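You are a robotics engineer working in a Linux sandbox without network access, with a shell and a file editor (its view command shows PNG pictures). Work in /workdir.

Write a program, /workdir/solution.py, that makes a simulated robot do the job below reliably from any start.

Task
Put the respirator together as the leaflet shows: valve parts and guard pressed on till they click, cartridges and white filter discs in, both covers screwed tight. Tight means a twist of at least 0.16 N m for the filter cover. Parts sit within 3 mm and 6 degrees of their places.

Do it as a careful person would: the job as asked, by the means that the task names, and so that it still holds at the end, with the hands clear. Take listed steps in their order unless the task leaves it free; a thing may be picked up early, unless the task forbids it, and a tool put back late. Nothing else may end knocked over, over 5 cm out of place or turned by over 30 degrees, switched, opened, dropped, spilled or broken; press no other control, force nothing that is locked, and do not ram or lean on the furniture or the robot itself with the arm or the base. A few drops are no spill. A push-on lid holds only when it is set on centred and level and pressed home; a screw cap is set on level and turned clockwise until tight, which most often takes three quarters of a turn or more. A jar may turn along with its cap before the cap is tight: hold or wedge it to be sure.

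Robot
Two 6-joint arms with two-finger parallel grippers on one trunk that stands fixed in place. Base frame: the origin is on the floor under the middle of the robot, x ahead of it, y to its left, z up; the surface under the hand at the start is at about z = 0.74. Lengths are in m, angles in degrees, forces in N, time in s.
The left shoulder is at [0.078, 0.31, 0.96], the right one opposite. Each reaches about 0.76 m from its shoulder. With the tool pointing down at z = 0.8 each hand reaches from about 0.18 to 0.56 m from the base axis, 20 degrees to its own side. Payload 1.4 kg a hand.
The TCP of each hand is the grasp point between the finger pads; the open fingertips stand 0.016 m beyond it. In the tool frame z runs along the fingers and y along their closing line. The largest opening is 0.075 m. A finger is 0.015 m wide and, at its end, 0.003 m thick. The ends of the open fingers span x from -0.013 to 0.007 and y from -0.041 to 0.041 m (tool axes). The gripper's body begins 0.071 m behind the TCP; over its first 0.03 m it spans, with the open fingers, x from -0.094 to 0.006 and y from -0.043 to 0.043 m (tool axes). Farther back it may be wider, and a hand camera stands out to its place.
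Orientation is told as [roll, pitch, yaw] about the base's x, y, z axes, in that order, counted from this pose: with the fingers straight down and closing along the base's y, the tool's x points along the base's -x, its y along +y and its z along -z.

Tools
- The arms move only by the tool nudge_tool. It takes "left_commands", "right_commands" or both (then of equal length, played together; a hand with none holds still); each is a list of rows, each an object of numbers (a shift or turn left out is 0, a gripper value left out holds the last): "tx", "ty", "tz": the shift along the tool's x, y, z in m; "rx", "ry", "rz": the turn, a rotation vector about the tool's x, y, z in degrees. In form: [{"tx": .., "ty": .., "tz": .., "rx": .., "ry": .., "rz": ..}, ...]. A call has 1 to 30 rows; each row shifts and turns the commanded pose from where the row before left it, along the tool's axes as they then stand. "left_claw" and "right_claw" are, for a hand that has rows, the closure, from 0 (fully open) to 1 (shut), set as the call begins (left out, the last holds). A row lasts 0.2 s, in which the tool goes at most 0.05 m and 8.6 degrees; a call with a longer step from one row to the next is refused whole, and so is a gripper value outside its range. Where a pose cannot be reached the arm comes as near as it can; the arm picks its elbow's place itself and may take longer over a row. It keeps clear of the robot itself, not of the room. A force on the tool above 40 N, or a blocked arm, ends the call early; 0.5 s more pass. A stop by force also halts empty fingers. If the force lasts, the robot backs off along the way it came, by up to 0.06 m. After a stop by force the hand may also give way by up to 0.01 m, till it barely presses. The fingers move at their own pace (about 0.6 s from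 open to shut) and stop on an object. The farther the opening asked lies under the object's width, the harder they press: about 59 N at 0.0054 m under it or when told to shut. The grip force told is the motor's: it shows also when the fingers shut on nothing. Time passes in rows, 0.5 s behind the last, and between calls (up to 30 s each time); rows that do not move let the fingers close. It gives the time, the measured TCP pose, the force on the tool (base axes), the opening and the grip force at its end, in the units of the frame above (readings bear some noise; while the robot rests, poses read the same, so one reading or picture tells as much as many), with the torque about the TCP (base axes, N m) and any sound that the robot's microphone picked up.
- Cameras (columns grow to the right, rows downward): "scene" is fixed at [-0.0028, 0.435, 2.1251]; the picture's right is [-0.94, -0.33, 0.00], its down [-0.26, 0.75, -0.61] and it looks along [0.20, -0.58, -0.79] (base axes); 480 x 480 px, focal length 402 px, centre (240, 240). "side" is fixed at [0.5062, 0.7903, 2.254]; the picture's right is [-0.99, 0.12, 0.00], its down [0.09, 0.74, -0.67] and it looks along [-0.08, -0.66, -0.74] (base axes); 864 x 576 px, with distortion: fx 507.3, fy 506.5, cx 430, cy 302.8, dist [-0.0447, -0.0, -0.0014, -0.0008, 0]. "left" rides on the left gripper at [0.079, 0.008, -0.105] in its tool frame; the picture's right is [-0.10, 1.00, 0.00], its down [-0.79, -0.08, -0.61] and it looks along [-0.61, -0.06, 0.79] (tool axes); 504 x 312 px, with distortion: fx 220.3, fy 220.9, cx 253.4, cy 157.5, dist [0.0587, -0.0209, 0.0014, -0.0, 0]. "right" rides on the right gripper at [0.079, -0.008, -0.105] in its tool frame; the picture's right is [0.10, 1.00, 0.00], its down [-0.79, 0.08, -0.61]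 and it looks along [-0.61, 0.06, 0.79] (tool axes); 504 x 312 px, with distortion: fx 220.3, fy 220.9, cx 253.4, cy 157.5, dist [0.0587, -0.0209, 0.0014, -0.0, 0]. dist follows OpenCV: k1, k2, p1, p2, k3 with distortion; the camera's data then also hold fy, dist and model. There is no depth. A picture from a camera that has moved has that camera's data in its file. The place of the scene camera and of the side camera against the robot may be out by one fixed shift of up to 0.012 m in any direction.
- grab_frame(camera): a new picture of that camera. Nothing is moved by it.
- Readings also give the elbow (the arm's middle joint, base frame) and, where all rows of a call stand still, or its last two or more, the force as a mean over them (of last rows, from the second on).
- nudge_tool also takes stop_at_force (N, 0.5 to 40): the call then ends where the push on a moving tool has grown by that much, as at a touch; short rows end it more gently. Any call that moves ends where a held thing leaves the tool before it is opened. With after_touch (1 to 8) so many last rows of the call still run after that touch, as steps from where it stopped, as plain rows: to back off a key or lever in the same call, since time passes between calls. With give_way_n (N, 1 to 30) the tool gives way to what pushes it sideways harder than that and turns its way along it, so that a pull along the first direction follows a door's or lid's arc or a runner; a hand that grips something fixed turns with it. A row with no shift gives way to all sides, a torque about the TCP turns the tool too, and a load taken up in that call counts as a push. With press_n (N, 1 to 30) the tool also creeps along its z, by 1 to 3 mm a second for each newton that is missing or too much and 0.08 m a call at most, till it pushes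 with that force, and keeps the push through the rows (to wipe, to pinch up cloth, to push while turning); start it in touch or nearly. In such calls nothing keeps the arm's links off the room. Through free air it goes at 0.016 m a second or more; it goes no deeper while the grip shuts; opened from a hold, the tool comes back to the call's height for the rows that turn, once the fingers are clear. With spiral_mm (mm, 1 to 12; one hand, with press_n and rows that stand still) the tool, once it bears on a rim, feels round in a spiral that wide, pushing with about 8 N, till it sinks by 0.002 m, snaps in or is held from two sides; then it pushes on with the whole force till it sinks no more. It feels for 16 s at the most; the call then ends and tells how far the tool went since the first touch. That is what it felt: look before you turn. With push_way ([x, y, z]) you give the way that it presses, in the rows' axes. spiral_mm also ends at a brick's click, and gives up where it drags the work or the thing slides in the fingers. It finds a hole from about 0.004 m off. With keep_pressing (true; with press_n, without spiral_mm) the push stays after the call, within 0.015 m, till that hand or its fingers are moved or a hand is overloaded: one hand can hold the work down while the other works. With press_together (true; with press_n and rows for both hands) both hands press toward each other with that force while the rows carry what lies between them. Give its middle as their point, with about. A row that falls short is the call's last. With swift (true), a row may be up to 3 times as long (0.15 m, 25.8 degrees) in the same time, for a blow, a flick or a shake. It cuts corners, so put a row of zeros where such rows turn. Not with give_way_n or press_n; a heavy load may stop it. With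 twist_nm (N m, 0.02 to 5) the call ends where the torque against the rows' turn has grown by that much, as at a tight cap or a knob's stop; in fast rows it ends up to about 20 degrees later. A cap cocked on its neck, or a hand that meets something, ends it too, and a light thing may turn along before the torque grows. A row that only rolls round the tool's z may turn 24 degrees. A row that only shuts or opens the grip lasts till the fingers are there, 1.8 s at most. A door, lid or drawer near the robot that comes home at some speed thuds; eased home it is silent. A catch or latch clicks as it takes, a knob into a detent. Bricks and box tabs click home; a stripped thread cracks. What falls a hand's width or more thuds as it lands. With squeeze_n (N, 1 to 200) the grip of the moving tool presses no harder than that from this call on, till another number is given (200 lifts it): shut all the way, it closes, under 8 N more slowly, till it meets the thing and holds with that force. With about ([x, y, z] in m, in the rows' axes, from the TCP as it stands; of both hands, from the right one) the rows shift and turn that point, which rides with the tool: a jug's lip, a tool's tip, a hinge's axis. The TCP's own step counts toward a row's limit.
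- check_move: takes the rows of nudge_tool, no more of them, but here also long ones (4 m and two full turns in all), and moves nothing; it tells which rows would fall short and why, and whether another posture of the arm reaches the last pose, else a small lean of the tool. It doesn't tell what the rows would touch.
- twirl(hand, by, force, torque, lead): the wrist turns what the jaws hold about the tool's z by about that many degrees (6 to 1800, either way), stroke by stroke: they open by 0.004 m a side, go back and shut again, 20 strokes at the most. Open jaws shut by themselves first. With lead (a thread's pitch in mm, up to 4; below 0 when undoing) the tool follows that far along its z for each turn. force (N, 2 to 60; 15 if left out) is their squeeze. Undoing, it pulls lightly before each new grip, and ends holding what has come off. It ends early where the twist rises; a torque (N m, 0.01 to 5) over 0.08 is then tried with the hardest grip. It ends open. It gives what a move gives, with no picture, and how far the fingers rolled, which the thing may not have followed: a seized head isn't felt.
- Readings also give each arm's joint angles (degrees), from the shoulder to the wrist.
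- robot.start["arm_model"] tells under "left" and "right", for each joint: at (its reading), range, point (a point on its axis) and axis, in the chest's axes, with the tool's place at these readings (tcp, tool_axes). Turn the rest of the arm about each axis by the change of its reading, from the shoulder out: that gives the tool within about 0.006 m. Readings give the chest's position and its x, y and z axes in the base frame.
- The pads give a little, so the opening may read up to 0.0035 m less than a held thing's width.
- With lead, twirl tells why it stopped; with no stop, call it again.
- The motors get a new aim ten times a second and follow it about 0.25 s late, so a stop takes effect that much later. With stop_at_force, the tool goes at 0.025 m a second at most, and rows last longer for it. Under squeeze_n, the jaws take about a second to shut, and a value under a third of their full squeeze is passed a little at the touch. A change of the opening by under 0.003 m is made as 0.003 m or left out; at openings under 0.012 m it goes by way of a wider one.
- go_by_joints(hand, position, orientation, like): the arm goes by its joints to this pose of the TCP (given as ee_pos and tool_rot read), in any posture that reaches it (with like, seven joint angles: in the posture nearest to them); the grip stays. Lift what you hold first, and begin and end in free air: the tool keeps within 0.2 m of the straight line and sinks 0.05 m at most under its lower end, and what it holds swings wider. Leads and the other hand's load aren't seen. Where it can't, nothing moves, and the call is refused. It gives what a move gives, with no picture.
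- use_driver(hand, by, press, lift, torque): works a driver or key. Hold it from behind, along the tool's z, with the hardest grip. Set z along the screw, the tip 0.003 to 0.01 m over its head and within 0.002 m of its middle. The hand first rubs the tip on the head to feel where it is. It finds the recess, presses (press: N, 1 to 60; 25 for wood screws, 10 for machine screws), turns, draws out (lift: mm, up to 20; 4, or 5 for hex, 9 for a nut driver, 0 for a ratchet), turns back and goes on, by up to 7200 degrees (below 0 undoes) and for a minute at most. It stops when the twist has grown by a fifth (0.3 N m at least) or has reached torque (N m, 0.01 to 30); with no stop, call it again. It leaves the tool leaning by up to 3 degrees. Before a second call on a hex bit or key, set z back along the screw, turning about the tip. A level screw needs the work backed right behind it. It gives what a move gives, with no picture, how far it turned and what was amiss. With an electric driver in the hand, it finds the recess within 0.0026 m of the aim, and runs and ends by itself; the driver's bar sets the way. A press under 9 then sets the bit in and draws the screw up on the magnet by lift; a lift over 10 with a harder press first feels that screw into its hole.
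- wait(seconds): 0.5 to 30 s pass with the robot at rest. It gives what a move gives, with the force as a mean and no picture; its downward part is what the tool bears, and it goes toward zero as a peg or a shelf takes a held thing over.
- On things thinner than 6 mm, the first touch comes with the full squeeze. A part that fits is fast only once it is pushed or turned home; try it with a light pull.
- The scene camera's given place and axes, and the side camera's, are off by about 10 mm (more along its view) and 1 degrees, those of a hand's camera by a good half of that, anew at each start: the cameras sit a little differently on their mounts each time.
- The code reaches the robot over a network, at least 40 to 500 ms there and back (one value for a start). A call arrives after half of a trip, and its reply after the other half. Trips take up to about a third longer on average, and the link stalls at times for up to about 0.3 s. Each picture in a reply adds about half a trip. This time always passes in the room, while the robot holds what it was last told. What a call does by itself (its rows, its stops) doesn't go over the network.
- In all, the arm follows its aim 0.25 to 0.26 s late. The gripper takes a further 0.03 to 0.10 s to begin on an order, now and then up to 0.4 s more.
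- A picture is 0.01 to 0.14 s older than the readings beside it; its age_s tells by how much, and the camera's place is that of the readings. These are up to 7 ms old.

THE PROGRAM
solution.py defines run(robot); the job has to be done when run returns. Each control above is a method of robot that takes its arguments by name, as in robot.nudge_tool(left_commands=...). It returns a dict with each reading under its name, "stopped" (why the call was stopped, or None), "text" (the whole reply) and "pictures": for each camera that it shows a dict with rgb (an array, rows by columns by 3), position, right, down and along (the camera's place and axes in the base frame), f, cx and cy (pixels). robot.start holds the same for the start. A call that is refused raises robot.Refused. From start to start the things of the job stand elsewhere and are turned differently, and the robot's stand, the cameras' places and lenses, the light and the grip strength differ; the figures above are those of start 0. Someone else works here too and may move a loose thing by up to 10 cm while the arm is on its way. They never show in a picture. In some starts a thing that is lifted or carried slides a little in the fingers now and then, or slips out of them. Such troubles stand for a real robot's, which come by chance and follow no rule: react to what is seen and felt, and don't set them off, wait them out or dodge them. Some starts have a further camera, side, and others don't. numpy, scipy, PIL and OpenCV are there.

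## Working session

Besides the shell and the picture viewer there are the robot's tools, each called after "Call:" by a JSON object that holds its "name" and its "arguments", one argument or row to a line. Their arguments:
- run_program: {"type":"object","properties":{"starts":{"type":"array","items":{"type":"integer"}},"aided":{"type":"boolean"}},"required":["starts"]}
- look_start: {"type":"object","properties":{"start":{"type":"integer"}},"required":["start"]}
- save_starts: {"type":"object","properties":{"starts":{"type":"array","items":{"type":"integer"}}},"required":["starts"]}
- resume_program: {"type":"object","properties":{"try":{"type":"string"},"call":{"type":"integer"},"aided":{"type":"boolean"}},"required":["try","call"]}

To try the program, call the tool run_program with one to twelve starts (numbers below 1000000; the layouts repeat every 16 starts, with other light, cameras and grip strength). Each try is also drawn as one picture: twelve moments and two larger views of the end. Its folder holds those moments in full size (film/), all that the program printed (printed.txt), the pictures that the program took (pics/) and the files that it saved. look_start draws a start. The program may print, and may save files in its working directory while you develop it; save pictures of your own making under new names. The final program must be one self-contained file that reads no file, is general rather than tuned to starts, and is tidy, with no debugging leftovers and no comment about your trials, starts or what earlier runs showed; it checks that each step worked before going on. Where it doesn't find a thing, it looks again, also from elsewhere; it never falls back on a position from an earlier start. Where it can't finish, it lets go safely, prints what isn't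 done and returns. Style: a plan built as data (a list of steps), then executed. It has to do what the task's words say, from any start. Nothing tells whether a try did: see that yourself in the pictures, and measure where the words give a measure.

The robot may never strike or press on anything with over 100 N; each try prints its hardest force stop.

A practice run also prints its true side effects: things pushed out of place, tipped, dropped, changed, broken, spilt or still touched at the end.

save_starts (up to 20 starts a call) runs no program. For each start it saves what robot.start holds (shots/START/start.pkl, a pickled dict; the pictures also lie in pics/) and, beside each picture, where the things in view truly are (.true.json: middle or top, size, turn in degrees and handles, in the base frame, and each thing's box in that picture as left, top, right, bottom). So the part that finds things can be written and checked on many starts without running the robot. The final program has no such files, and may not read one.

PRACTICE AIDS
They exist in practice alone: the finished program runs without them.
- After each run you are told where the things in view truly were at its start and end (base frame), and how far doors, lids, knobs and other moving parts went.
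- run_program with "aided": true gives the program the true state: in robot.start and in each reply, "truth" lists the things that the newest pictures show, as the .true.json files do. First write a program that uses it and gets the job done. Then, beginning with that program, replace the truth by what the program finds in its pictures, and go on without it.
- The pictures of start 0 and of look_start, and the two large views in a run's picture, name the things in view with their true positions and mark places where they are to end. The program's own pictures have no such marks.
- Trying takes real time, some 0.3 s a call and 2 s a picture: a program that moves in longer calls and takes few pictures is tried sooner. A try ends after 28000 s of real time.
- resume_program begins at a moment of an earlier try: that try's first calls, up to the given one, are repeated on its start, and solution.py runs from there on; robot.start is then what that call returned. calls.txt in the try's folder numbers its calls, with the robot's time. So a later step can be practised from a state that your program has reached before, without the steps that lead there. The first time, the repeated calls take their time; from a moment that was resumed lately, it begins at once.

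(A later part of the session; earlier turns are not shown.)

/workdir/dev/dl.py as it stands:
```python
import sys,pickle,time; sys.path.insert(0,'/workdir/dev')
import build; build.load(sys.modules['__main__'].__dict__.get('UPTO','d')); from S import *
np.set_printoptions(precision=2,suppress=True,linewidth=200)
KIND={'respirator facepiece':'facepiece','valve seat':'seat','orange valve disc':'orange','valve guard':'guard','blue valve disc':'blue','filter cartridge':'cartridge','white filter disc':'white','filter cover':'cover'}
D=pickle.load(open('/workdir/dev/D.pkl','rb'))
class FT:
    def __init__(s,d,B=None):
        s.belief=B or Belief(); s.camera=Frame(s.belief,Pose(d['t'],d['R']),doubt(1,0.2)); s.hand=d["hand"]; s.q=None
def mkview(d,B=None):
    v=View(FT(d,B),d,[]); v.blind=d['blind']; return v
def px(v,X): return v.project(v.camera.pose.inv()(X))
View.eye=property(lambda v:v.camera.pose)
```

```bash
cd /workdir && cat src/e_find.py src/f_move.py src/g_scene.py
```

```text
# ---------------------------------------------------------------- finding things in pictures

CELL = 2 * MM
GRID_X, GRID_Y = 0.1 + np.arange(350) * CELL, -0.6 + np.arange(600) * CELL
GRID = np.dstack(np.meshgrid(GRID_X, GRID_Y, indexing="ij"))
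COMPASS = np.c_[np.cos(np.arange(16) * np.pi / 8), np.sin(np.arange(16) * np.pi / 8)]
# How a round thing stands out: the mix of log red, green and blue that is higher on it and by how much,
# the radii that show this colour, a radius just outside, and the heights of its top and its foot (mm).
LOOKS = {"blue": ((-0.3, -0.7, 1), 0.4, (0, 10), 20, 3, 0),
         "orange": ((1, -1, 0), 0.25, (0, 8), 18, 3, 0),
         "cover": ((-1, 1, 0), 0.5, (29,), 40, 32, 0),
         "white": ((0, 0, 1), 0.3, (0, 12, 23), 34, 3, -3),
         "seat": ((0, 0, 1), 0.2, (3, 13), 20, 14, 0),
         "guard": ((-0.3, -0.4, -0.3), 0.4, (0, 16), 25, 33, 0),
         "cup": ((-1, 0, 0), 0.5, (14, 26), 37, 0, -34),
         "port": ((-1, 0, 0), 0.4, (6, 13), 24, 0, -20)}


def moved(image, offset):
    """A map whose cells hold what lies at this offset from them."""
    shift = np.float32([[1, 0, -offset[1] / CELL], [0, 1, -offset[0] / CELL]])
    return cv2.warpAffine(image, shift, image.shape[::-1], flags=cv2.INTER_NEAREST, borderValue=np.nan)


class Overhead:
    """A view laid flat, to search it for things that stand upright."""

    def __init__(self, view):
        self.view, self.eye = view, view.eye
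        self.logs = np.log(view.rgb + 10)

    def flat(self, image, z, zoom=1):
        """The image on the plane at height z; not a number where it does not show that."""
        points = self.eye.inv()(np.insert(GRID[2::5, 2::5], 2, z, axis=2))
        pixels = cv2.resize(self.view.project(points).astype(np.float32), None, fx=5 * zoom, fy=5 * zoom)
        depth = cv2.resize(points[..., 2].astype(np.float32), None, fx=5 * zoom, fy=5 * zoom)
        hidden = (sample(self.view.blind, pixels, cv2.INTER_NEAREST) > 0) | (depth < 0.05) | (depth > 0.5)
        return np.where(hidden, np.float32("nan"), sample(image, pixels))

    def rings(self, z):
        """How much the picture looks like circles within circles round each cell."""
        grey = self.flat(self.logs.mean(2), z, 2)
        slope = cv2.Sobel(grey, -1, 0, 1) + 1j * cv2.Sobel(grey, -1, 1, 0)
        with np.errstate(invalid="ignore"):
            grain = np.nan_to_num(slope ** 2 / (np.abs(slope) ** 2 + 0.15 ** 2))
        offsets = np.arange(-13, 14)[:, None] + 1j * np.arange(-13, 14)
        kernel = (np.abs(np.abs(offsets) - 7.5) < 5) * np.exp(2j * np.angle(offsets))
        return sum(cv2.filter2D(cv2.resize(part(grain), None, fx=0.5, fy=0.5, interpolation=cv2.INTER_AREA), -1, part(kernel))
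                   for part in (np.real, np.imag)) / np.abs(kernel).sum()

    def likeness(self, kind, z):
        """For each cell, from 0 to about 1: how much it looks as if such a thing stood there with its foot at z."""
        if kind == "cartridge":
            return self.rings(z + HEIGHT[kind]) / 0.6
        mix, step, inner, outer, top, foot = LOOKS[kind]
        colour = self.logs @ np.float32(mix)
        upper, lower = self.flat(colour, z + top * MM), self.flat(colour, z + foot * MM)
        total, count = 0, 0
        for way in COMPASS * MM:
            inside = np.min([moved(upper, way * radius) for radius in inner], 0)
            facing = (self.eye.t[0] - GRID_X[:, None]) * way[0] + (self.eye.t[1] - GRID_Y) * way[1] > 0
            rise = inside - np.where(facing, moved(lower, way * outer), moved(upper, way * outer))
            total, count = total + np.nan_to_num(np.clip(rise / step, 0, 1)), count + np.isfinite(rise)
        return cv2.GaussianBlur(total / np.maximum(count, 14), (0, 0), 1)

    def places(self, kind):
        """The likeliest poses of a loose part."""
        z = BOARD_Z + (0.005 if kind == "white" else -0.001)
        score = self.likeness(kind, z)
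        peaks = (score >= 0.72) & (score == cv2.dilate(score, np.ones((21, 21))))
        return [Pose([*place, z]) for place in GRID[peaks][np.argsort(-score[peaks])[:4]]]

    def facepiece_places(self, tops):
        """The likeliest pose of the facepiece, given for each site what shows there and at what height."""
        maps = {top: self.likeness(top[0], BOARD_Z + top[1]) for top in set(tops.values())}
        best, places = 0.6, []
        for yaw in np.arange(0, 360, 5) * DEG:
            turn = rot(UP * yaw)
            scores = np.nan_to_num([moved(maps[top], turn @ SITES[site]) for site, top in tops.items()])
            score = (scores.sum(0) + scores.min(0)) / 4
            if score.max() > best:
                best, places = score.max(), [Pose([*GRID.reshape(-1, 2)[score.argmax()], BOARD_Z], turn)]
        return places


def find_furniture(views):
    """From the survey's views: the board's pose, and a height map of all that stays in its place."""
    stack = np.array([[each.flat(each.logs[..., colour].copy(), BOARD_Z) for colour in range(3)]
                      for each in map(Overhead, views)])
    red, green, blue = np.ma.median(np.ma.masked_invalid(stack), axis=0).filled(0)
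    wood, best = np.clip(red - blue, 0.1, 0.4), -np.inf
    offsets = np.dstack(np.meshgrid(np.arange(-110, 111), np.arange(-180, 181), indexing="ij")) * CELL
    for yaw in np.arange(-12, 12.1, 0.5) * DEG:
        turn = rot(UP * yaw)
        kernel = np.float32((np.abs(offsets @ turn[:2, :2]) < BOARD_HALF).all(2))
        score = cv2.filter2D(wood, -1, kernel / kernel.sum(), borderType=cv2.BORDER_CONSTANT)
        if score.max() > best:
            best, board = score.max(), Pose([*GRID.reshape(-1, 2)[score.argmax()], BOARD_Z], turn)

    local = (GRID - board.t[:2]) @ board.R[:2, :2]
    on_board = (np.abs(local) < BOARD_HALF).all(2)
    heights = np.where(on_board, BOARD_Z, TABLE_Z)
    for place, radius in BOARD_STANDS:
        heights[np.linalg.norm(local - place, axis=2) < radius] = STAND_Z
    heights[GRID_X < BODY_FRONT] = BODY_TOP

    behind = (local[..., 0] > BOARD_HALF[0] + 0.004) & (np.abs(local[..., 1]) < 0.35)
    paper = cv2.morphologyEx(np.uint8(behind & (blue > np.median(green[on_board]) - 0.08)), cv2.MORPH_OPEN, np.ones((5, 25)))
    x, y = local[(paper > 0) if paper.sum() > 1500 else behind].T
    foot = np.percentile(x, 0.5)
    ends = np.percentile(y[x < foot + 0.03], [0, 100]) + [-0.01, 0.01]
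    slope = np.clip((local[..., 0] - foot) / np.tan(LEAFLET_LEAN), 0, 0.27)
    leaflet = TABLE_Z + slope * (local[..., 1] > ends[0]) * (local[..., 1] < ends[1])
    return board, np.float32(np.maximum(heights, leaflet))

# ---------------------------------------------------------------- moving

ROW_KEYS = ("tx", "ty", "tz", "rx", "ry", "rz")
JOINT_LAG = np.array([0.22, 0.7, 0.2, 0.38, 0.35, 0.28]) * DEG   # how far a joint trails its command
JOINT_SAG = np.array([0, 0.1, 0, 0.15, 0, 0]) * DEG
JOINT_STIFFNESS = np.array([80, 80, 80, 10, 10, 10.0])   # N m a radian
FULL_OPENING = 0.075
HOVER_Z = 0.91


class Trouble(Exception):
    """A step did not work out."""


def row(start, move):
    return dict(zip(ROW_KEYS, np.r_[move[:3] @ start.R, move[3:] @ start.R / DEG].tolist()))


class Arm:
    """Drives one arm. Poses given to it are true ones; 'command' is in terms of the readings."""

    def __init__(self, scene, hand):
        self.scene, self.hand = scene, hand
        self.command, self.command_known = read_pose(scene.reply, hand), False
        self.tool = Tool(scene.belief, hand, inverse(hand, self.command)[0])
        self.pivot = (arm_base(hand) + JOINT_POINTS[0])[:2]
        self.held = None
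        self.release = FULL_OPENING     # the opening that frees what it works on

    def reading(self, name):
        return self.scene.reply[f"{self.hand}_{name}"]

    def bearing(self, point):
        x, y = point[:2] - self.pivot
        return np.arctan2(y, x)

    def distance(self, points):
        return np.linalg.norm(points[..., :2] - self.pivot, axis=-1)

    def slack(self, pose):
        """By how many degrees a pose is within reach."""
        q, stretch = self.tool.joints_for(pose)
        return min((q - JOINT_LOW).min() / DEG, (JOINT_HIGH - q).min() / DEG, stretch / MM - 3)

    def raised(self, pose, z=HOVER_Z):
        """A pose at no less than this height, leaning outward as much as it must to be in reach."""
        tries = [Pose([*pose.t[:2], max(pose.t[2], z)], rot(rot(UP * self.bearing(pose.t)) @ [0, -lean, 0]) @ pose.R)
                 for lean in np.arange(0, 25, 2) * DEG]
        return next((each for each in tries if self.slack(each) > 1.5), max(tries, key=self.slack))

    def clears_body(self, pose):
        """Whether the robot's own check lets the hand go down to this pose."""
        above, goal = (forward(self.hand, self.tool.joints_for(each)[0])[0] for each in (self.raised(pose), pose))
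        rows = [row(self.command, self.command.step_to(above)), row(above, above.step_to(goal))]
        return "no clear posture" not in self.scene.robot.check_move(**{self.hand + "_commands": rows})["text"]

    def send(self, commands=(), still=1, opening=None, pace=1.0, may_stop=False, **options):
        """Runs the command through these poses; returns why the robot stopped, if it did and may."""
        rows = []
        for goal in commands:
            move = self.command.step_to(goal)
            count = int(np.ceil(max(norm(move[:3]) / 0.04 / pace, norm(move[3:]) / (7.5 * DEG) / pace, 1)))
            for _ in range(count):
                rows.append(row(self.command, move / count))
                self.command = self.command.nudged(move / count)
        rows += [{}] * still
        if opening is not None:
            options[self.hand + "_claw"] = float(np.clip(1 - opening / FULL_OPENING, 0, 1))
        for first in range(0, len(rows), 30):
            reply = self.scene.call("nudge_tool", **{self.hand + "_commands": rows[first:first + 30]}, **options)
            why = reply["stopped"] or next((key for key in reply if "out of reach" in key), None)
            if why:
                self.command, self.command_known = read_pose(reply, self.hand), False
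                if not may_stop:
                    raise Trouble(f"the {self.hand} arm stopped: {why}")
                return why
        return None

    def aim(self, q, before):
        """The command under which the joints, coming from 'before', come to rest at q."""
        q = q - JOINT_SAG + JOINT_LAG * np.clip((q - before) / (0.4 * DEG), -1, 1)
        return forward(self.hand, np.clip(q, JOINT_LOW, JOINT_HIGH))[0]

    def line(self, pose, **options):
        """Straight to a pose."""
        if self.slack(pose) < -1:
            raise Trouble(f"the {self.hand} arm does not reach")
        return self.send([self.aim(self.tool.joints_for(pose)[0], self.tool.q)], **options)

    def rise(self, z=HOVER_Z, pace=0.6):
        """Straight up; in free air the robot's command is then set anew if a stop has left it in doubt."""
        now = self.tool.pose
        if now.t[2] < z - 0.012:
            steps = [self.raised(now, height) for height in (min(now.t[2] + 0.03, z), z)]
            self.send([self.aim(self.tool.joints_for(pose)[0], self.tool.q) for pose in steps], pace=pace)
        if not self.command_known:
            command = read_pose(self.scene.reply, self.hand)
            self.scene.call("go_by_joints", hand=self.hand, position=self.reading("ee_pos"),
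                            orientation=self.reading("tool_rot"), like=self.reading("joint angles"))
            self.command, self.command_known = command, True

    def travel(self, pose, z=HOVER_Z, **options):
        """Up to a safe height and over to above a pose, with all joints turning evenly."""
        self.rise(z)
        start, goal = self.tool.q, self.tool.joints_for(self.raised(pose, z))[0]
        if np.abs(goal - start).max() > 2 * DEG or options:
            count = int(np.abs(goal - start).max() / (6 * DEG)) + 1
            path = [forward(self.hand, start + (goal - start) * i / count)[0] for i in range(1, count)]
            self.send(path + [self.aim(goal, start)], **options)

    def miss(self, pose, point):
        """By how much a point of the hand is off the place that it has at the given pose."""
        return pose(point) - self.tool.pose(point)

    def trim(self, pose, point, within=0.5 * MM, tries=8):
        """Brings a point of the hand to its place at the pose, over a short way and with little force.
        Only the shoulder and two wrist joints move, as they stick the least."""
        for _ in range(tries):
            miss = self.miss(pose, point)
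            joints = [1, 3, 4] if abs(miss[2]) > 1.2 * MM else [3, 4]
            if len(joints) == 2 and norm(miss[:2]) < within:
                break
            now, jacobian, _ = forward(self.hand, self.tool.q)
            turns = np.zeros(6)
            turns[joints] = np.linalg.solve(carried(jacobian, now.R @ point)[:len(joints), joints], miss[:len(joints)])
            way = np.sign(turns) * (np.abs(turns) > 0.06 * DEG)
            rest = self.tool.q - JOINT_SAG
            lag = (inverse(self.hand, self.command)[0] - rest) / JOINT_LAG
            poised = rest + JOINT_LAG * np.where(way, way * np.clip(way * lag, 0.85, 2), 0.6 * np.clip(lag, -1, 1))
            path = np.linspace(poised, poised + turns * np.abs(way), int(norm(miss) / (2.5 * MM)) + 2)[1:]
            self.send([forward(self.hand, q)[0] for q in np.clip(path, JOINT_LOW, JOINT_HIGH)])
        return self.miss(pose, point)

    def pushing(self, q, point, force):
        """The command under which the arm, held up at q, pushes with this force at a point of the hand."""
        now, jacobian, _ = forward(self.hand, q + self.tool.error[:6])
        torques = force @ carried(jacobian, now.R @ point)[:3]
        return forward(self.hand, np.clip(q - JOINT_SAG + torques / JOINT_STIFFNESS, JOINT_LOW, JOINT_HIGH))[0]

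    def relax(self):
        """Stops pushing."""
        self.send([forward(self.hand, self.tool.q - JOINT_SAG)[0]], still=2, pace=0.4, may_stop=True)

# ---------------------------------------------------------------- keeping track of the scene

INVENTORY = ("facepiece", "cover", "cover", "cartridge", "cartridge", "white", "white",
             "blue", "blue", "orange", "guard", "seat")
# Places to look from: x, y toward the hand's own side, z, heading toward that side and lean in degrees.
LOOKOUTS = ((0.24, 0.30, 0.94, 0, 0), (0.24, 0.10, 0.95, 0, 0), (0.36, 0.05, 0.95, -15, 6),
            (0.46, 0.10, 0.94, -10, 20), (0.50, 0.32, 0.93, 0, 20), (0.37, 0.31, 0.94, 12, 8))
PARK = (0.24, 0.42, 0.98, 0, 0)


def lookout(hand, x, y, z, heading, lean):
    return Pose([x, y * SIDE[hand], z], tool_axes(heading * DEG * SIDE[hand], lean * DEG))


def cells(points):
    """The map cells under these points."""
    i, j = np.rint((points[..., :2] - GRID[0, 0]) / CELL).astype(int).T
    return np.clip(i, 0, len(GRID_X) - 1), np.clip(j, 0, len(GRID_Y) - 1)


class Scene:
    """The robot with its two arms, and what it knows of the things before it."""

    def __init__(self, robot):
        self.robot, self.reply = robot, robot.start
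        self.clicks = 0
        self.belief = Belief()
        self.arms = {hand: Arm(self, hand) for hand in HANDS}
        self.parts = [Part(self.belief, kind) for kind in INVENTORY]
        self.face = self.parts[0]
        self.board = self.ground = None

    def call(self, name, **arguments):
        self.reply = getattr(self.robot, name)(**arguments)
        self.clicks += any(sound in str(self.reply.get("heard")) for sound in ("snap", "click"))
        for hand, arm in self.arms.items():
            arm.tool.moved_to(inverse(hand, read_pose(self.reply, hand))[0])
            arm.tool.opening = arm.reading("gripper_width")
        return self.reply

    def fitted(self, site):
        """The parts at a site, from the lowest up."""
        return sorted((part for part in self.parts if part.site == site), key=lambda part: part.middle[2])

    def look(self, arm, search=False):
        """Takes a picture and measures the parts in it; with search, it also seeks those that are missing.
        Tells for each part whether it showed, or None if it was out of sight."""
        picture = self.robot.grab_frame(camera=arm.hand)["pictures"][arm.hand]
        view = self.view = View(arm.tool, picture, [each.tool for each in self.arms.values()])
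        view.mask_hands()
        if search and not arm.held and arm.tool.opening > 0.025:
            view.measure_fingers()
        shown = dict.fromkeys(self.parts)
        for _ in range(2):
            for part in self.belief.parts:
                shown[part] = shown[part] or view.measure(part)
        if sum(bool(shown[part]) for part in self.parts if part.site) > 1:
            shown[self.face] = True
        for part in self.belief.parts:
            if shown[part]:
                part.seen, part.missed = part.seen + 1, 0
            elif shown[part] is False:
                part.missed += 1
        if search:
            self.search(view, shown)
        return shown

    def search(self, view, shown):
        overhead = Overhead(view)
        for kind in dict.fromkeys(INVENTORY):
            wanted = [part for part in self.parts if part.kind == kind and part.parent is None
                      and not shown[part] and (part.missed or part.seen < 2)]
            if not wanted:
                continue
            places = overhead.facepiece_places(self.tops()) if kind == "facepiece" else overhead.places(kind)
            for pose in places:
                part = min(wanted, key=lambda part: norm(part.pose.t - pose.t) if part.seen else 0.15, default=None)
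                if part and self.try_at(view, part, pose, shown):
                    shown[part] = True
                    wanted.remove(part)
            for part in wanted:
                if part.missed > min(part.seen, 2):
                    part.seen = 0

    def tops(self):
        """What shows at each site of the facepiece, and at what height."""
        tops = {"port": ("port", PORT_AT[2] * MM)} | dict.fromkeys(CUPS, ("cup", CUP_AT[0][2] * MM))
        for site in SITES:
            for part in self.fitted(site):
                if part.kind != "blue":
                    tops[site] = (part.kind, part.local.t[2])
        return tops

    def crowded(self, part, shown):
        """Whether another part stands where this one is thought to be."""
        for other in self.belief.parts:
            if other is not part and other.parent is None and not other.missed:
                room = 0.75 * (RADIUS[part.kind] + RADIUS[other.kind])
                if other.kind == part.kind and not shown[other]:
                    room += 0.04
                if norm((other.pose.t - part.pose.t)[:2]) < room:
                    return True
        return False

    def try_at(self, view, part, pose, shown):
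        """Takes it that the part stands about at this pose if the picture bears that out."""
        before = self.belief.snapshot()
        part.seen, part.missed = 1, 0
        if part is self.face:
            part.restart(pose, doubt((40, 40, 0.4), (0.3, 0.3, 15)))
            showing = [view.measure(each, doubt(4, (2, 2, 4)), 0.74) for each in self.parts if each is part or each.site]
            found = showing[0] or sum(map(bool, showing)) > 1
        else:
            part.restart(pose, doubt((40, 40, 5), (9, 9, 20)))
            found = (not self.crowded(part, shown) and view.measure(part, doubt(4, (8, 8, 20)), 0.84)
                     and not self.crowded(part, shown))
        if not found:
            self.belief.restore(before)
        return found

    def level(self, part, z, surely=True):
        """Takes in that a part stands upright at this height; unless surely, only if the pictures agree."""
        upright = Pose([*part.pose.t[:2], z], turn_onto(part.pose.R[:, 2], UP) @ part.pose.R)
        rows = np.diag(1 / doubt(0.6, 0.4))[2:5]
        miss, spread = rows @ upright.step_to(part.pose), rows @ part.spread() @ rows.T
        if surely or (np.trace(spread) > 3 and miss @ np.linalg.solve(spread + 25 * np.eye(3), miss) < 12):
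            self.belief.observe(part, None, upright, rows)

    def settle(self):
        """Parts that lie wholly on the board or the table are level with it."""
        for part in self.belief.parts:
            under = self.ground[np.linalg.norm(GRID - part.pose.t[:2], axis=2) < RADIUS[part.kind] + 0.006]
            if part.parent is None and len(under) and np.ptp(under) < MM:
                self.level(part, under[0], surely=False)

    def park(self, arm):
        arm.travel(lookout(arm.hand, *PARK))

    def survey(self, parts, least=0):
        """Looks from one place after another, at least so many times, until these parts are well known."""
        views = []
        for x_off, y_off, z_off in ((0, 0, 0), (0.03, 0.07, -0.02), (-0.02, -0.05, -0.02)):
            spots = [(arm, lookout(hand, *spot).shifted([x_off, y_off * SIDE[hand], z_off]))
                     for hand, arm in self.arms.items() for spot in LOOKOUTS]
            if self.board:
                spots.sort(key=lambda spot: min(norm(spot[1].t + [0.08, 0, 0] - part.pose.t) for part in parts))
            for arm, pose in spots:
                if len(views) >= least and all(part.seen > 1 and not part.missed for part in parts):
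                    return views
                self.park(self.arms[OTHER[arm.hand]])
                arm.travel(pose, opening=None if arm.held else FULL_OPENING * (pose.t[0] < 0.3))
                self.look(arm, search=True)
                views.append(self.view)
        lost = [NAMES[part.kind] for part in parts if not part.seen]
        if lost:
            raise Trouble("cannot find the " + " or the ".join(lost))
        return views

    def terrain(self, without=()):
        """A height map of all that lies about."""
        heights = self.ground.copy()
        for part in self.belief.parts:
            if part not in without and part.parent not in without:
                near = np.linalg.norm(GRID - part.middle[:2], axis=2) < RADIUS[part.kind] + 0.01
                eye = part.pose.t + 20 * UP
                rays = np.insert(GRID[near] - eye[:2], 2, -20, axis=1)
                for lathe in SHAPES[part.kind]:
                    far = lathe.hit(part.pose.inv()(eye), rays @ part.pose.R)[0]
                    heights[near] = np.maximum(heights[near], eye[2] - 20 * far)
        return heights
```

```bash
cd /workdir && cat src/h_plan.py dev/hooks.py dev/build.py dev/t_plan.py
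```

```text
# ---------------------------------------------------------------- choosing grips and places

TIP = np.array([-1, 0, 10]) * MM    # the point between the pads that takes hold
FINGERTIPS = np.array([[5, 0, 15], [-7.5, 0, 14]]) * MM
# In mm: the width gripped, the gap beside each open finger, the heights of the fingertips and of the
# top over the foot. In degrees: the hand's lean, best and steepest for fitting. The squeeze in N.
# In mm over the board: the height of the foot just clear of its site, and when it sits there.
Handling = namedtuple("Handling", "width gap low top lean steepest squeeze above seated")
HANDLING = {"facepiece": Handling(62, 6.5, 59, 97, 10, 45, 60, 0, 0),
            "seat": Handling(30, 8, 7, 22, 12, 22, 45, 60, 52),
            "orange": Handling(13, 7, 3, 12, 12, 25, 4, 77, 67),
            "guard": Handling(39, 8, 18, 33, 12, 22, 45, 74, 50),
            "blue": Handling(13, 7, 3, 12, 18, 28, 4, 70, 54),
            "cartridge": Handling(57, 7, 17, 26, 8, 20, 30, 82, 66),
            "white": Handling(56, 7, -1.5, 3, 10, 20, 6, 97, 93.5),
            "cover": Handling(69, 3, 12, 33, 8, 20, 30, 102, 75.5)}
Grip = namedtuple("Grip", "cost arm part site how heading lean")
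Strokes = namedtuple("Strokes", "score arm lean first last holder fork_heading fork_lean")
TURNING_Z, FORK_Z = 95 * MM, 64 * MM    # heights of the TIP over the board


def hand_cloud(hand, opening):
    """Points all over a hand, with some air round its body."""
    lumps = hand_hulls(hand, opening)
    padded = [lump + 6 * MM * np.sign(lump - lump.mean(0)) for lump in lumps[4:]]
    return np.vstack([filled(lump, 4) for lump in lumps[:4] + padded])


class Room:
    """Tells how near a hand comes to what lies about."""

    def __init__(self, heights):
        self.layers = np.array([cv2.dilate(heights, cv2.getStructuringElement(cv2.MORPH_ELLIPSE, (size, size)))
                                for size in (3, 5, 7, 11)])

    def cost(self, points):
        i, j = cells(points)
        return (np.inf, 4, 1.5, 0.5, 0)[(self.layers[:, i, j] < points[:, 2]).all(1).sum()]


def grip_pose(grip, up=0.0):
    """The hand's pose for a grip, or so many mm short of it."""
    axes, pose = tool_axes(grip.heading, grip.lean * DEG), grip.part.pose
    dip = -((FINGERTIPS - TIP) @ axes.T)[:, 2].min()
    foot = Pose(pose(SITES.get(grip.site, 0 * UP)), turn_onto(UP, pose.R[:, 2]))
    along = min(up, grip.how.top - grip.how.low + 6)
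    return (foot @ Pose(UP * ((grip.how.low + along) * MM + dip) - axes @ TIP, axes)).shifted(UP * (up - along) * MM)


def holding(arm, in_hand, point, turn=0.0, tilt=0.0):
    """The hand's pose that has a held part upright with its foot at a point; the hand heads straight out
    from its arm but for 'turn'. With tilt, hand and part lean so much less."""
    axis = in_hand.R[:, 2]
    axes = tool_axes(arm.bearing(point) + turn, np.arctan2(-axis[0], -axis[2]))
    axes = turn_onto(axes @ axis, UP) @ axes
    axes = rot(axes[:, 1] * tilt) @ axes
    return Pose(point - axes @ in_hand.t, axes)


def grips(scene, part, site=None, how=None):
    """All ways to take a part, or the facepiece by one of its sites."""
    how = how or HANDLING[part.kind]
    room = Room(scene.terrain(without=() if site else (part,)))
    found = []
    for arm in scene.arms.values():
        cloud = hand_cloud(arm.hand, (how.width + 2 * how.gap) * MM)
        centre = part.pose(SITES.get(site, 0 * UP))
        for turn, more in product(range(-100, 101, 10), range(-30, 51, 4)) if arm.distance(centre) < 0.72 else ():
            grip = Grip(0, arm, part, site, how, arm.bearing(centre) + turn * DEG, how.lean + more + 2)
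            if not -18 < grip.lean < 62:
                continue
            poses = grip_pose(grip), grip_pose(grip, how.top - how.low + 6)
            slack = min(map(arm.slack, poses))
            if slack > 2:
                near = max(room.cost(pose(cloud) + UP * max(1.5 - how.low, 0) * MM) for pose in poses)
                cost = abs(grip.lean - how.lean) / 8 + abs(turn) / 60 + near + max(5 - slack, 0) / 3
                found += [grip._replace(cost=cost)] * bool(np.isfinite(near))
    return sorted(found, key=lambda grip: grip.cost)


def first_clear(options, what):
    """The first of these (grip, ...) that the robot's own body is not in the way of."""
    for option in options[:40]:
        if option[0].arm.clears_body(grip_pose(option[0])):
            return option
    raise Trouble("no way to take the " + what)


def serves(scene, arm, in_hand, how, site):
    """By how many degrees an arm reaches a site with a part held so."""
    return min(arm.slack(holding(arm, in_hand, scene.face.pose(SITES[site] + UP * z * MM)))
               for z in (how.seated, how.above + 8))


def choose_grip(scene, parts, sites):
    """The best grip on one of these parts and the site for it; no site if it has to be taken anew on the way."""
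    options = []
    for part in parts:
        slacks = {}
        for grip in grips(scene, part):
            options.append((grip._replace(cost=grip.cost + 20), None))
            for site in sites if 0 <= grip.lean <= grip.how.steepest else ():
                key = grip.arm, grip.lean, site
                if key not in slacks:
                    slacks[key] = serves(scene, grip.arm, grip_pose(grip).inv() @ part.pose, grip.how, site)
                if slacks[key] > 2:
                    stretch = grip.arm.distance(scene.face.pose(SITES[site]))
                    options.append((grip._replace(cost=grip.cost + 15 * stretch + max(5 - slacks[key], 0) / 2), site))
    return first_clear(sorted(options, key=lambda option: option[0].cost), NAMES[parts[0].kind])


def distance_map(blocked):
    return cv2.distanceTransform(np.uint8(~blocked), cv2.DIST_L2, 5) * CELL


def choose_rest(scene, arm, taker):
    """Where on the board a hand can put its part down for 'taker' to have it within easy reach: the arguments
    of holding()."""
    part, heights = arm.held, scene.terrain(without=(arm.held,))
    places = GRID[::5, ::5].reshape(-1, 2)
    flat = distance_map(np.abs(scene.ground - BOARD_Z) > MM)[cells(places)] - RADIUS[part.kind]
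    free = distance_map(heights > STAND_Z + MM)[cells(places)] - RADIUS[part.kind]
    costs = (np.abs(taker.distance(places) - 0.36) + 0.1 * np.linalg.norm(places - part.pose.t[:2], axis=1)
             + 2 * np.maximum(0.05 - free, 0) + np.maximum(0.33 - places[:, 0], 0))
    good = (flat > 0.008) & (free > 0.015)
    room, cloud = Room(heights), hand_cloud(arm.hand, arm.release)
    for tilt in np.array([0, 10, 20, 30]) * DEG:
        for place, turn in product(places[good][np.argsort(costs[good])[:150]], np.array([0, 35, -35]) * DEG):
            point = np.r_[place, BOARD_Z + RADIUS[part.kind] * np.sin(tilt)]
            pose = holding(arm, part.local, point, turn, tilt)
            if arm.slack(pose) > 3 and room.cost(pose(cloud) + 4 * MM * UP) == 0 and arm.clears_body(pose):
                return point, turn, tilt
    raise Trouble("no place to put the " + NAMES[part.kind])


def strain(scene, places, turn, sites):
    """How far the arms have to stretch for these sites with the facepiece at each of these places."""
    left, right = ([arm.distance(places + (turn @ SITES[site])[:2]) for site in sites] for arm in scene.arms.values())
    if sites == PORT:
        return np.minimum(left[0], right[0]) - 0.035
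    return np.minimum(np.maximum(left[0], right[1]), np.maximum(left[1], right[0])) + 0.12 * turn[0, 0] ** 2


def choose_shift(scene, sites):
    """A grip on the facepiece and a better pose for it, unless these sites are handy as it stands."""
    face = scene.face
    now = strain(scene, face.pose.t[:2], face.pose.R, sites)
    if now < 0.468:
        return None
    heights = scene.terrain(without=(face,))
    places = GRID[::3, ::3][scene.ground[::3, ::3] == np.float32(BOARD_Z)]
    edge = distance_map(scene.ground < BOARD_Z - MM)
    fixed, loose = distance_map(scene.ground > BOARD_Z + MM), distance_map(heights > scene.ground + MM)
    goals = []
    for angle in np.arange(-170, 181, 10) * DEG:
        turn, free = turn_onto(face.pose.R[:, 2], UP) @ face.pose.R @ rot(UP * angle), np.inf
        for centre, radius, foot in FOOTPRINT:
            under = cells(places + (turn @ centre)[:2] * MM)
            free = np.minimum(free, loose[under] - radius * MM - 0.018)
            if foot:
                free = np.minimum(free, np.minimum(fixed[under] - 0.008, edge[under] + 0.004) - radius * MM)
        stretch = strain(scene, places, turn, sites)
        costs = (np.maximum(stretch, 0.435) + 0.5 * np.maximum(0.015 - free, 0) + 0.004 * abs(angle)
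                 + 0.02 * np.linalg.norm(places - face.pose.t[:2], axis=1) + np.maximum(0.37 - places[:, 0], 0))
        costs[(free < 0) | (stretch > now - 0.012)] = np.inf
        goals += [(costs[i], Pose([*places[i], BOARD_Z], turn)) for i in np.argsort(costs)[:1] if np.isfinite(costs[i])]
    ways = []
    for site in CUPS if goals else ():
        covers = [part for part in scene.fitted(site) if part.kind == "cover"]
        if not covers or covers[0].tight:
            how = HANDLING["facepiece"]
            ways += grips(scene, face, site, how._replace(width=69, gap=3, low=82, top=103) if covers else how)
    room, options = Room(heights), []
    for (cost, goal), grip in product(sorted(goals, key=lambda goal: goal[0])[:14], sorted(ways, key=lambda way: way.cost)[:150]):
        pose = goal @ face.pose.inv() @ grip_pose(grip)
        if grip.arm.slack(pose) > 4 and room.cost(pose(hand_cloud(grip.arm.hand, FULL_OPENING))) == 0:
            options.append((grip._replace(cost=cost + 0.002 * grip.cost), goal, pose))
    for grip, goal, pose in sorted(options, key=lambda option: option[0].cost)[:40]:
        if grip.arm.clears_body(grip_pose(grip)) and grip.arm.clears_body(pose):
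            return grip, goal
    return None


def at_site(scene, site, z, heading, lean):
    """The hand's pose with its TIP on the axis of a site."""
    axes = tool_axes(heading, lean * DEG)
    return Pose(scene.face.pose(SITES[site] + UP * z) - axes @ TIP, axes)


def choose_strokes(scene, site):
    """How one hand turns the cover at a site while the other's open fingers fork round the other cup."""
    far = CUPS[1 - CUPS.index(site)]
    centre = scene.face.pose(SITES[site])
    along = centre - scene.face.pose(SITES[far])
    hand = "left" if along[1] > 0 else "right"
    arm, holder = scene.arms[hand], scene.arms[OTHER[hand]]
    cloud, fork_cloud = (hand_cloud(each.hand, FULL_OPENING) for each in (arm, holder))
    room, options = Room(scene.terrain(without=(scene.face,))), []
    headings = arm.bearing(centre) + np.arange(110, -111, -5) * DEG
    turning = {lean: [at_site(scene, site, TURNING_Z, heading, lean) for heading in headings] for lean in (5, 10, 15, 20)}
    reached = {lean: [arm.slack(pose) > 2 and arm.slack(pose.shifted(0.022 * UP)) > 0 for pose in poses]
               for lean, poses in turning.items()}
    for fork_lean, aside in product((62, 55, 48), (0, 15, -15, 30, -30)):
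        fork_heading = np.arctan2(along[1], along[0]) + aside * DEG
        fork = at_site(scene, far, FORK_Z, fork_heading, fork_lean)
        path = [fork.shifted(-back * fork.R[:, 2]) for back in (0, 0.03, 0.06)]
        if min(map(holder.slack, path)) < 3 or max(room.cost(pose(fork_cloud)) for pose in path) > 0:
            continue
        tree = cKDTree(fork(fork_cloud))
        for lean, poses in turning.items():
            free = [ok and tree.query(pose(cloud), distance_upper_bound=0.012)[0].min() > 0.012
                    for ok, pose in zip(reached[lean], poses)]
            for first, count in product(range(len(free)), range(5, 20)):
                if sum(free[first:first + count]) == count:
                    ends = headings[first], headings[first + count - 1]
                    score = 5 * count - 1.5 * lean - 0.5 * abs(aside) - 0.1 * abs(np.mean(ends) - headings.mean()) / DEG
                    options.append(Strokes(score, arm, lean, *ends, holder, fork_heading, fork_lean))
    if not options:
        raise Trouble("no way to hold the facepiece and turn the cover")
    return max(options, key=lambda strokes: strokes.score)
import pickle,os
np.set_printoptions(precision=1,suppress=True,linewidth=220)
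KIND={'respirator facepiece':'facepiece','valve seat':'seat','orange valve disc':'orange','valve guard':'guard','blue valve disc':'blue','filter cartridge':'cartridge','white filter disc':'white','filter cover':'cover'}
LOG=open('log.txt','w')
def note(*a): print(*a,file=LOG,flush=True)
class Spy:
    def __init__(s,robot): s.robot=robot; s.start=robot.start; s.Refused=robot.Refused; s.n=0; s.truth={}; s.seen=[]; s.log=[('start',{},robot.start)]; s.eat(robot.start)
    def eat(s,r):
        if r.get('truth'): s.seen=r['truth']
    def __getattr__(s,name):
        f=getattr(s.robot,name)
        def g(**kw):
            r=f(**kw); s.n+=1; s.eat(r); s.log.append((name,kw,r))
            extra={k:v for k,v in r.items() if k not in('pictures','truth','text','taken','stops so far','time','chest position','chest axes') and not k.startswith(('left_','right_')) and 'joints allow' not in k and v is not None}
            if extra: note('   #%d'%s.n,name,extra)
            return r
        return g
    def save(s): pickle.dump(s.log,open('log.pkl','wb'))
def overlay(v,name,sc=2):
    im=cv2.resize(np.clip(255*(v.rgb/255)**0.75*(1-0.15*v.blind[...,None]),0,255).astype(np.uint8),None,fx=sc,fy=sc,interpolation=cv2.INTER_CUBIC)
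    for p in v.belief.parts:
        pose=p.against(v.camera)[0]; X,n,s=v.outline(p,pose)
        if len(X):
            for u in v.project(pose(X)): cv2.circle(im,tuple(np.round((u+.5)*sc-.5).astype(int)),0,(255,0,0),-1)
    cv2.imwrite(name+'.jpg',im[::-1,::-1,::-1])
def truth_of(cell,part):
    c=[t for t in cell.robot.seen if KIND.get(t['name'])==part.kind]
    return min(c,key=lambda t:norm(t['centre']-part.middle)) if c else None
import glob,sys
def source(upto='z',extra=()):
    return '\n'.join(open(f).read() for f in sorted(glob.glob('/workdir/src/?_*.py')) if f.split('/')[-1][0]<=upto)+''.join('\n'+open(f).read() for f in extra)
def load(upto='z'):
    import types; m=types.ModuleType('S'); sys.modules['S']=m; open('/tmp/S.py','w').write(source(upto)); exec(compile(source(upto),'/tmp/S.py','exec'),m.__dict__); return m
if __name__=='__main__':
    open('/workdir/solution.py','w').write(source(sys.argv[1] if len(sys.argv)>1 else 'z',sys.argv[2:]))
UPTO='h'
from dl import *
import S
np.set_printoptions(precision=0)
class Fake:
    def check_move(s,**k): return {'text':''}
def scene_for(s):
    _,T,V=D[s]; R=Fake(); R.start={}
    for h in HANDS: R.start[h+'_ee_pos']=[0.24,0.42*SIDE[h],0.98]; R.start[h+'_tool_rot']=[0,0,0]
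    sc=Scene(R); b=[t for t in T if 'board' in t['name']][0]
    sc.board,sc.ground=find_furniture([mkview(d) for d in V]); B=sc.board
    for t in T:
        if t['name'] in KIND:
            p=[p for p in sc.parts if p.kind==KIND[t['name']] and not p.seen][0]; p.seen=5; Rm=rot(UP*t['yaw']*DEG); c=np.array(t['centre'])
            if t['tilt']>2:
                l=B.inv()(c)[:2]; k=np.argmax(abs(l)-BOARD_HALF); d=B.R[:,k]*np.sign(l[k]); Rm=rot(np.cross(UP,d)*t['tilt']*DEG)@Rm
            p.restart(Pose(c-Rm@UP*(HEIGHT[p.kind]/2-(0.0015 if p.kind=='white' else 0)),Rm),doubt(1,1))
    return sc
def sim(s,noise=0):
    sc=scene_for(s); f=sc.face; o=[]; rng=np.random.default_rng(s+100*noise)
    if noise:
        for a in sc.arms.values(): a.tool.error[:6]=rng.normal(size=6)*JOINT_DOUBT*0.7
    yaw=lambda R:np.degrees(np.arctan2(R[1,0],R[0,0]))
    for kind,sites in (('seat',PORT),('orange',PORT),('guard',PORT))+tuple((k,CUPS) for k in ('blue','cartridge','white','cover') for _ in (0,1)):
      try:
        if not any(p.kind=='white' and p.site for p in sc.parts):
            for _ in range(3):
                r=choose_shift(sc,sites)
                if not r: break
                g,goal=r; t=norm(rotvec(goal.R@f.pose.R.T))/DEG; f.local=goal; o.append('[F%s%d t%d>%d,%d/%d=%d]'%(g.arm.hand[0],g.lean,t,*goal.t[:2]*1000,yaw(goal.R),1000*strain(sc,goal.t[:2],goal.R,sites)))
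        free=[x for x in sites if not any(p.kind==kind for p in sc.fitted(x))]; txt=kind[:2]
        for _ in range(4):
            g,site=choose_grip(sc,[p for p in sc.parts if p.kind==kind and not p.site],free); p=g.part
            txt+=' %s%d/%d'%(g.arm.hand[0],g.lean,(g.heading-g.arm.bearing(p.pose.t))/DEG)
            if site: break
            loc=grip_pose(g).inv()@p.pose; was=p.pose; g.arm.held=p; p.local=loc; p.parent=Frame(sc.belief,grip_pose(g),doubt(1,1)); g.arm.release=(g.how.width+2*g.how.gap)*MM
            taker=min(sc.arms.values(),key=lambda a:min(a.distance(f.pose(SITES[x])) for x in free))
            pt,turn,tilt=choose_rest(sc,g.arm,taker); g.arm.held=None; p.parent=None; p.local=Pose([*pt[:2],BOARD_Z]); txt+='>%d,%d'%tuple(pt[:2]*1000)+(' T%d'%(tilt/DEG) if tilt else '')
        else: raise Trouble('loop')
        p.site=site; p.parent=f; p.local=Pose(SITES[site]+UP*g.how.seated*MM); o.append(txt)
        if kind=='cover':
            st=choose_strokes(sc,site); b=st.arm.bearing(f.pose(SITES[site])); p.tight=True; o.append('{%s%d %d..%d f%d}'%(st.arm.hand[0],st.lean,(st.first-b)/DEG,(st.last-b)/DEG,st.fork_lean))
      except Trouble as e: o.append('!!!%s %s'%(kind,e)); break
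    print(s,'; '.join(o),flush=True)
if __name__=='__main__':
    t0=time.time()
    for s in range(int(sys.argv[1]),16,2): sim(s,int(sys.argv[2]))
    print(time.time()-t0)
```

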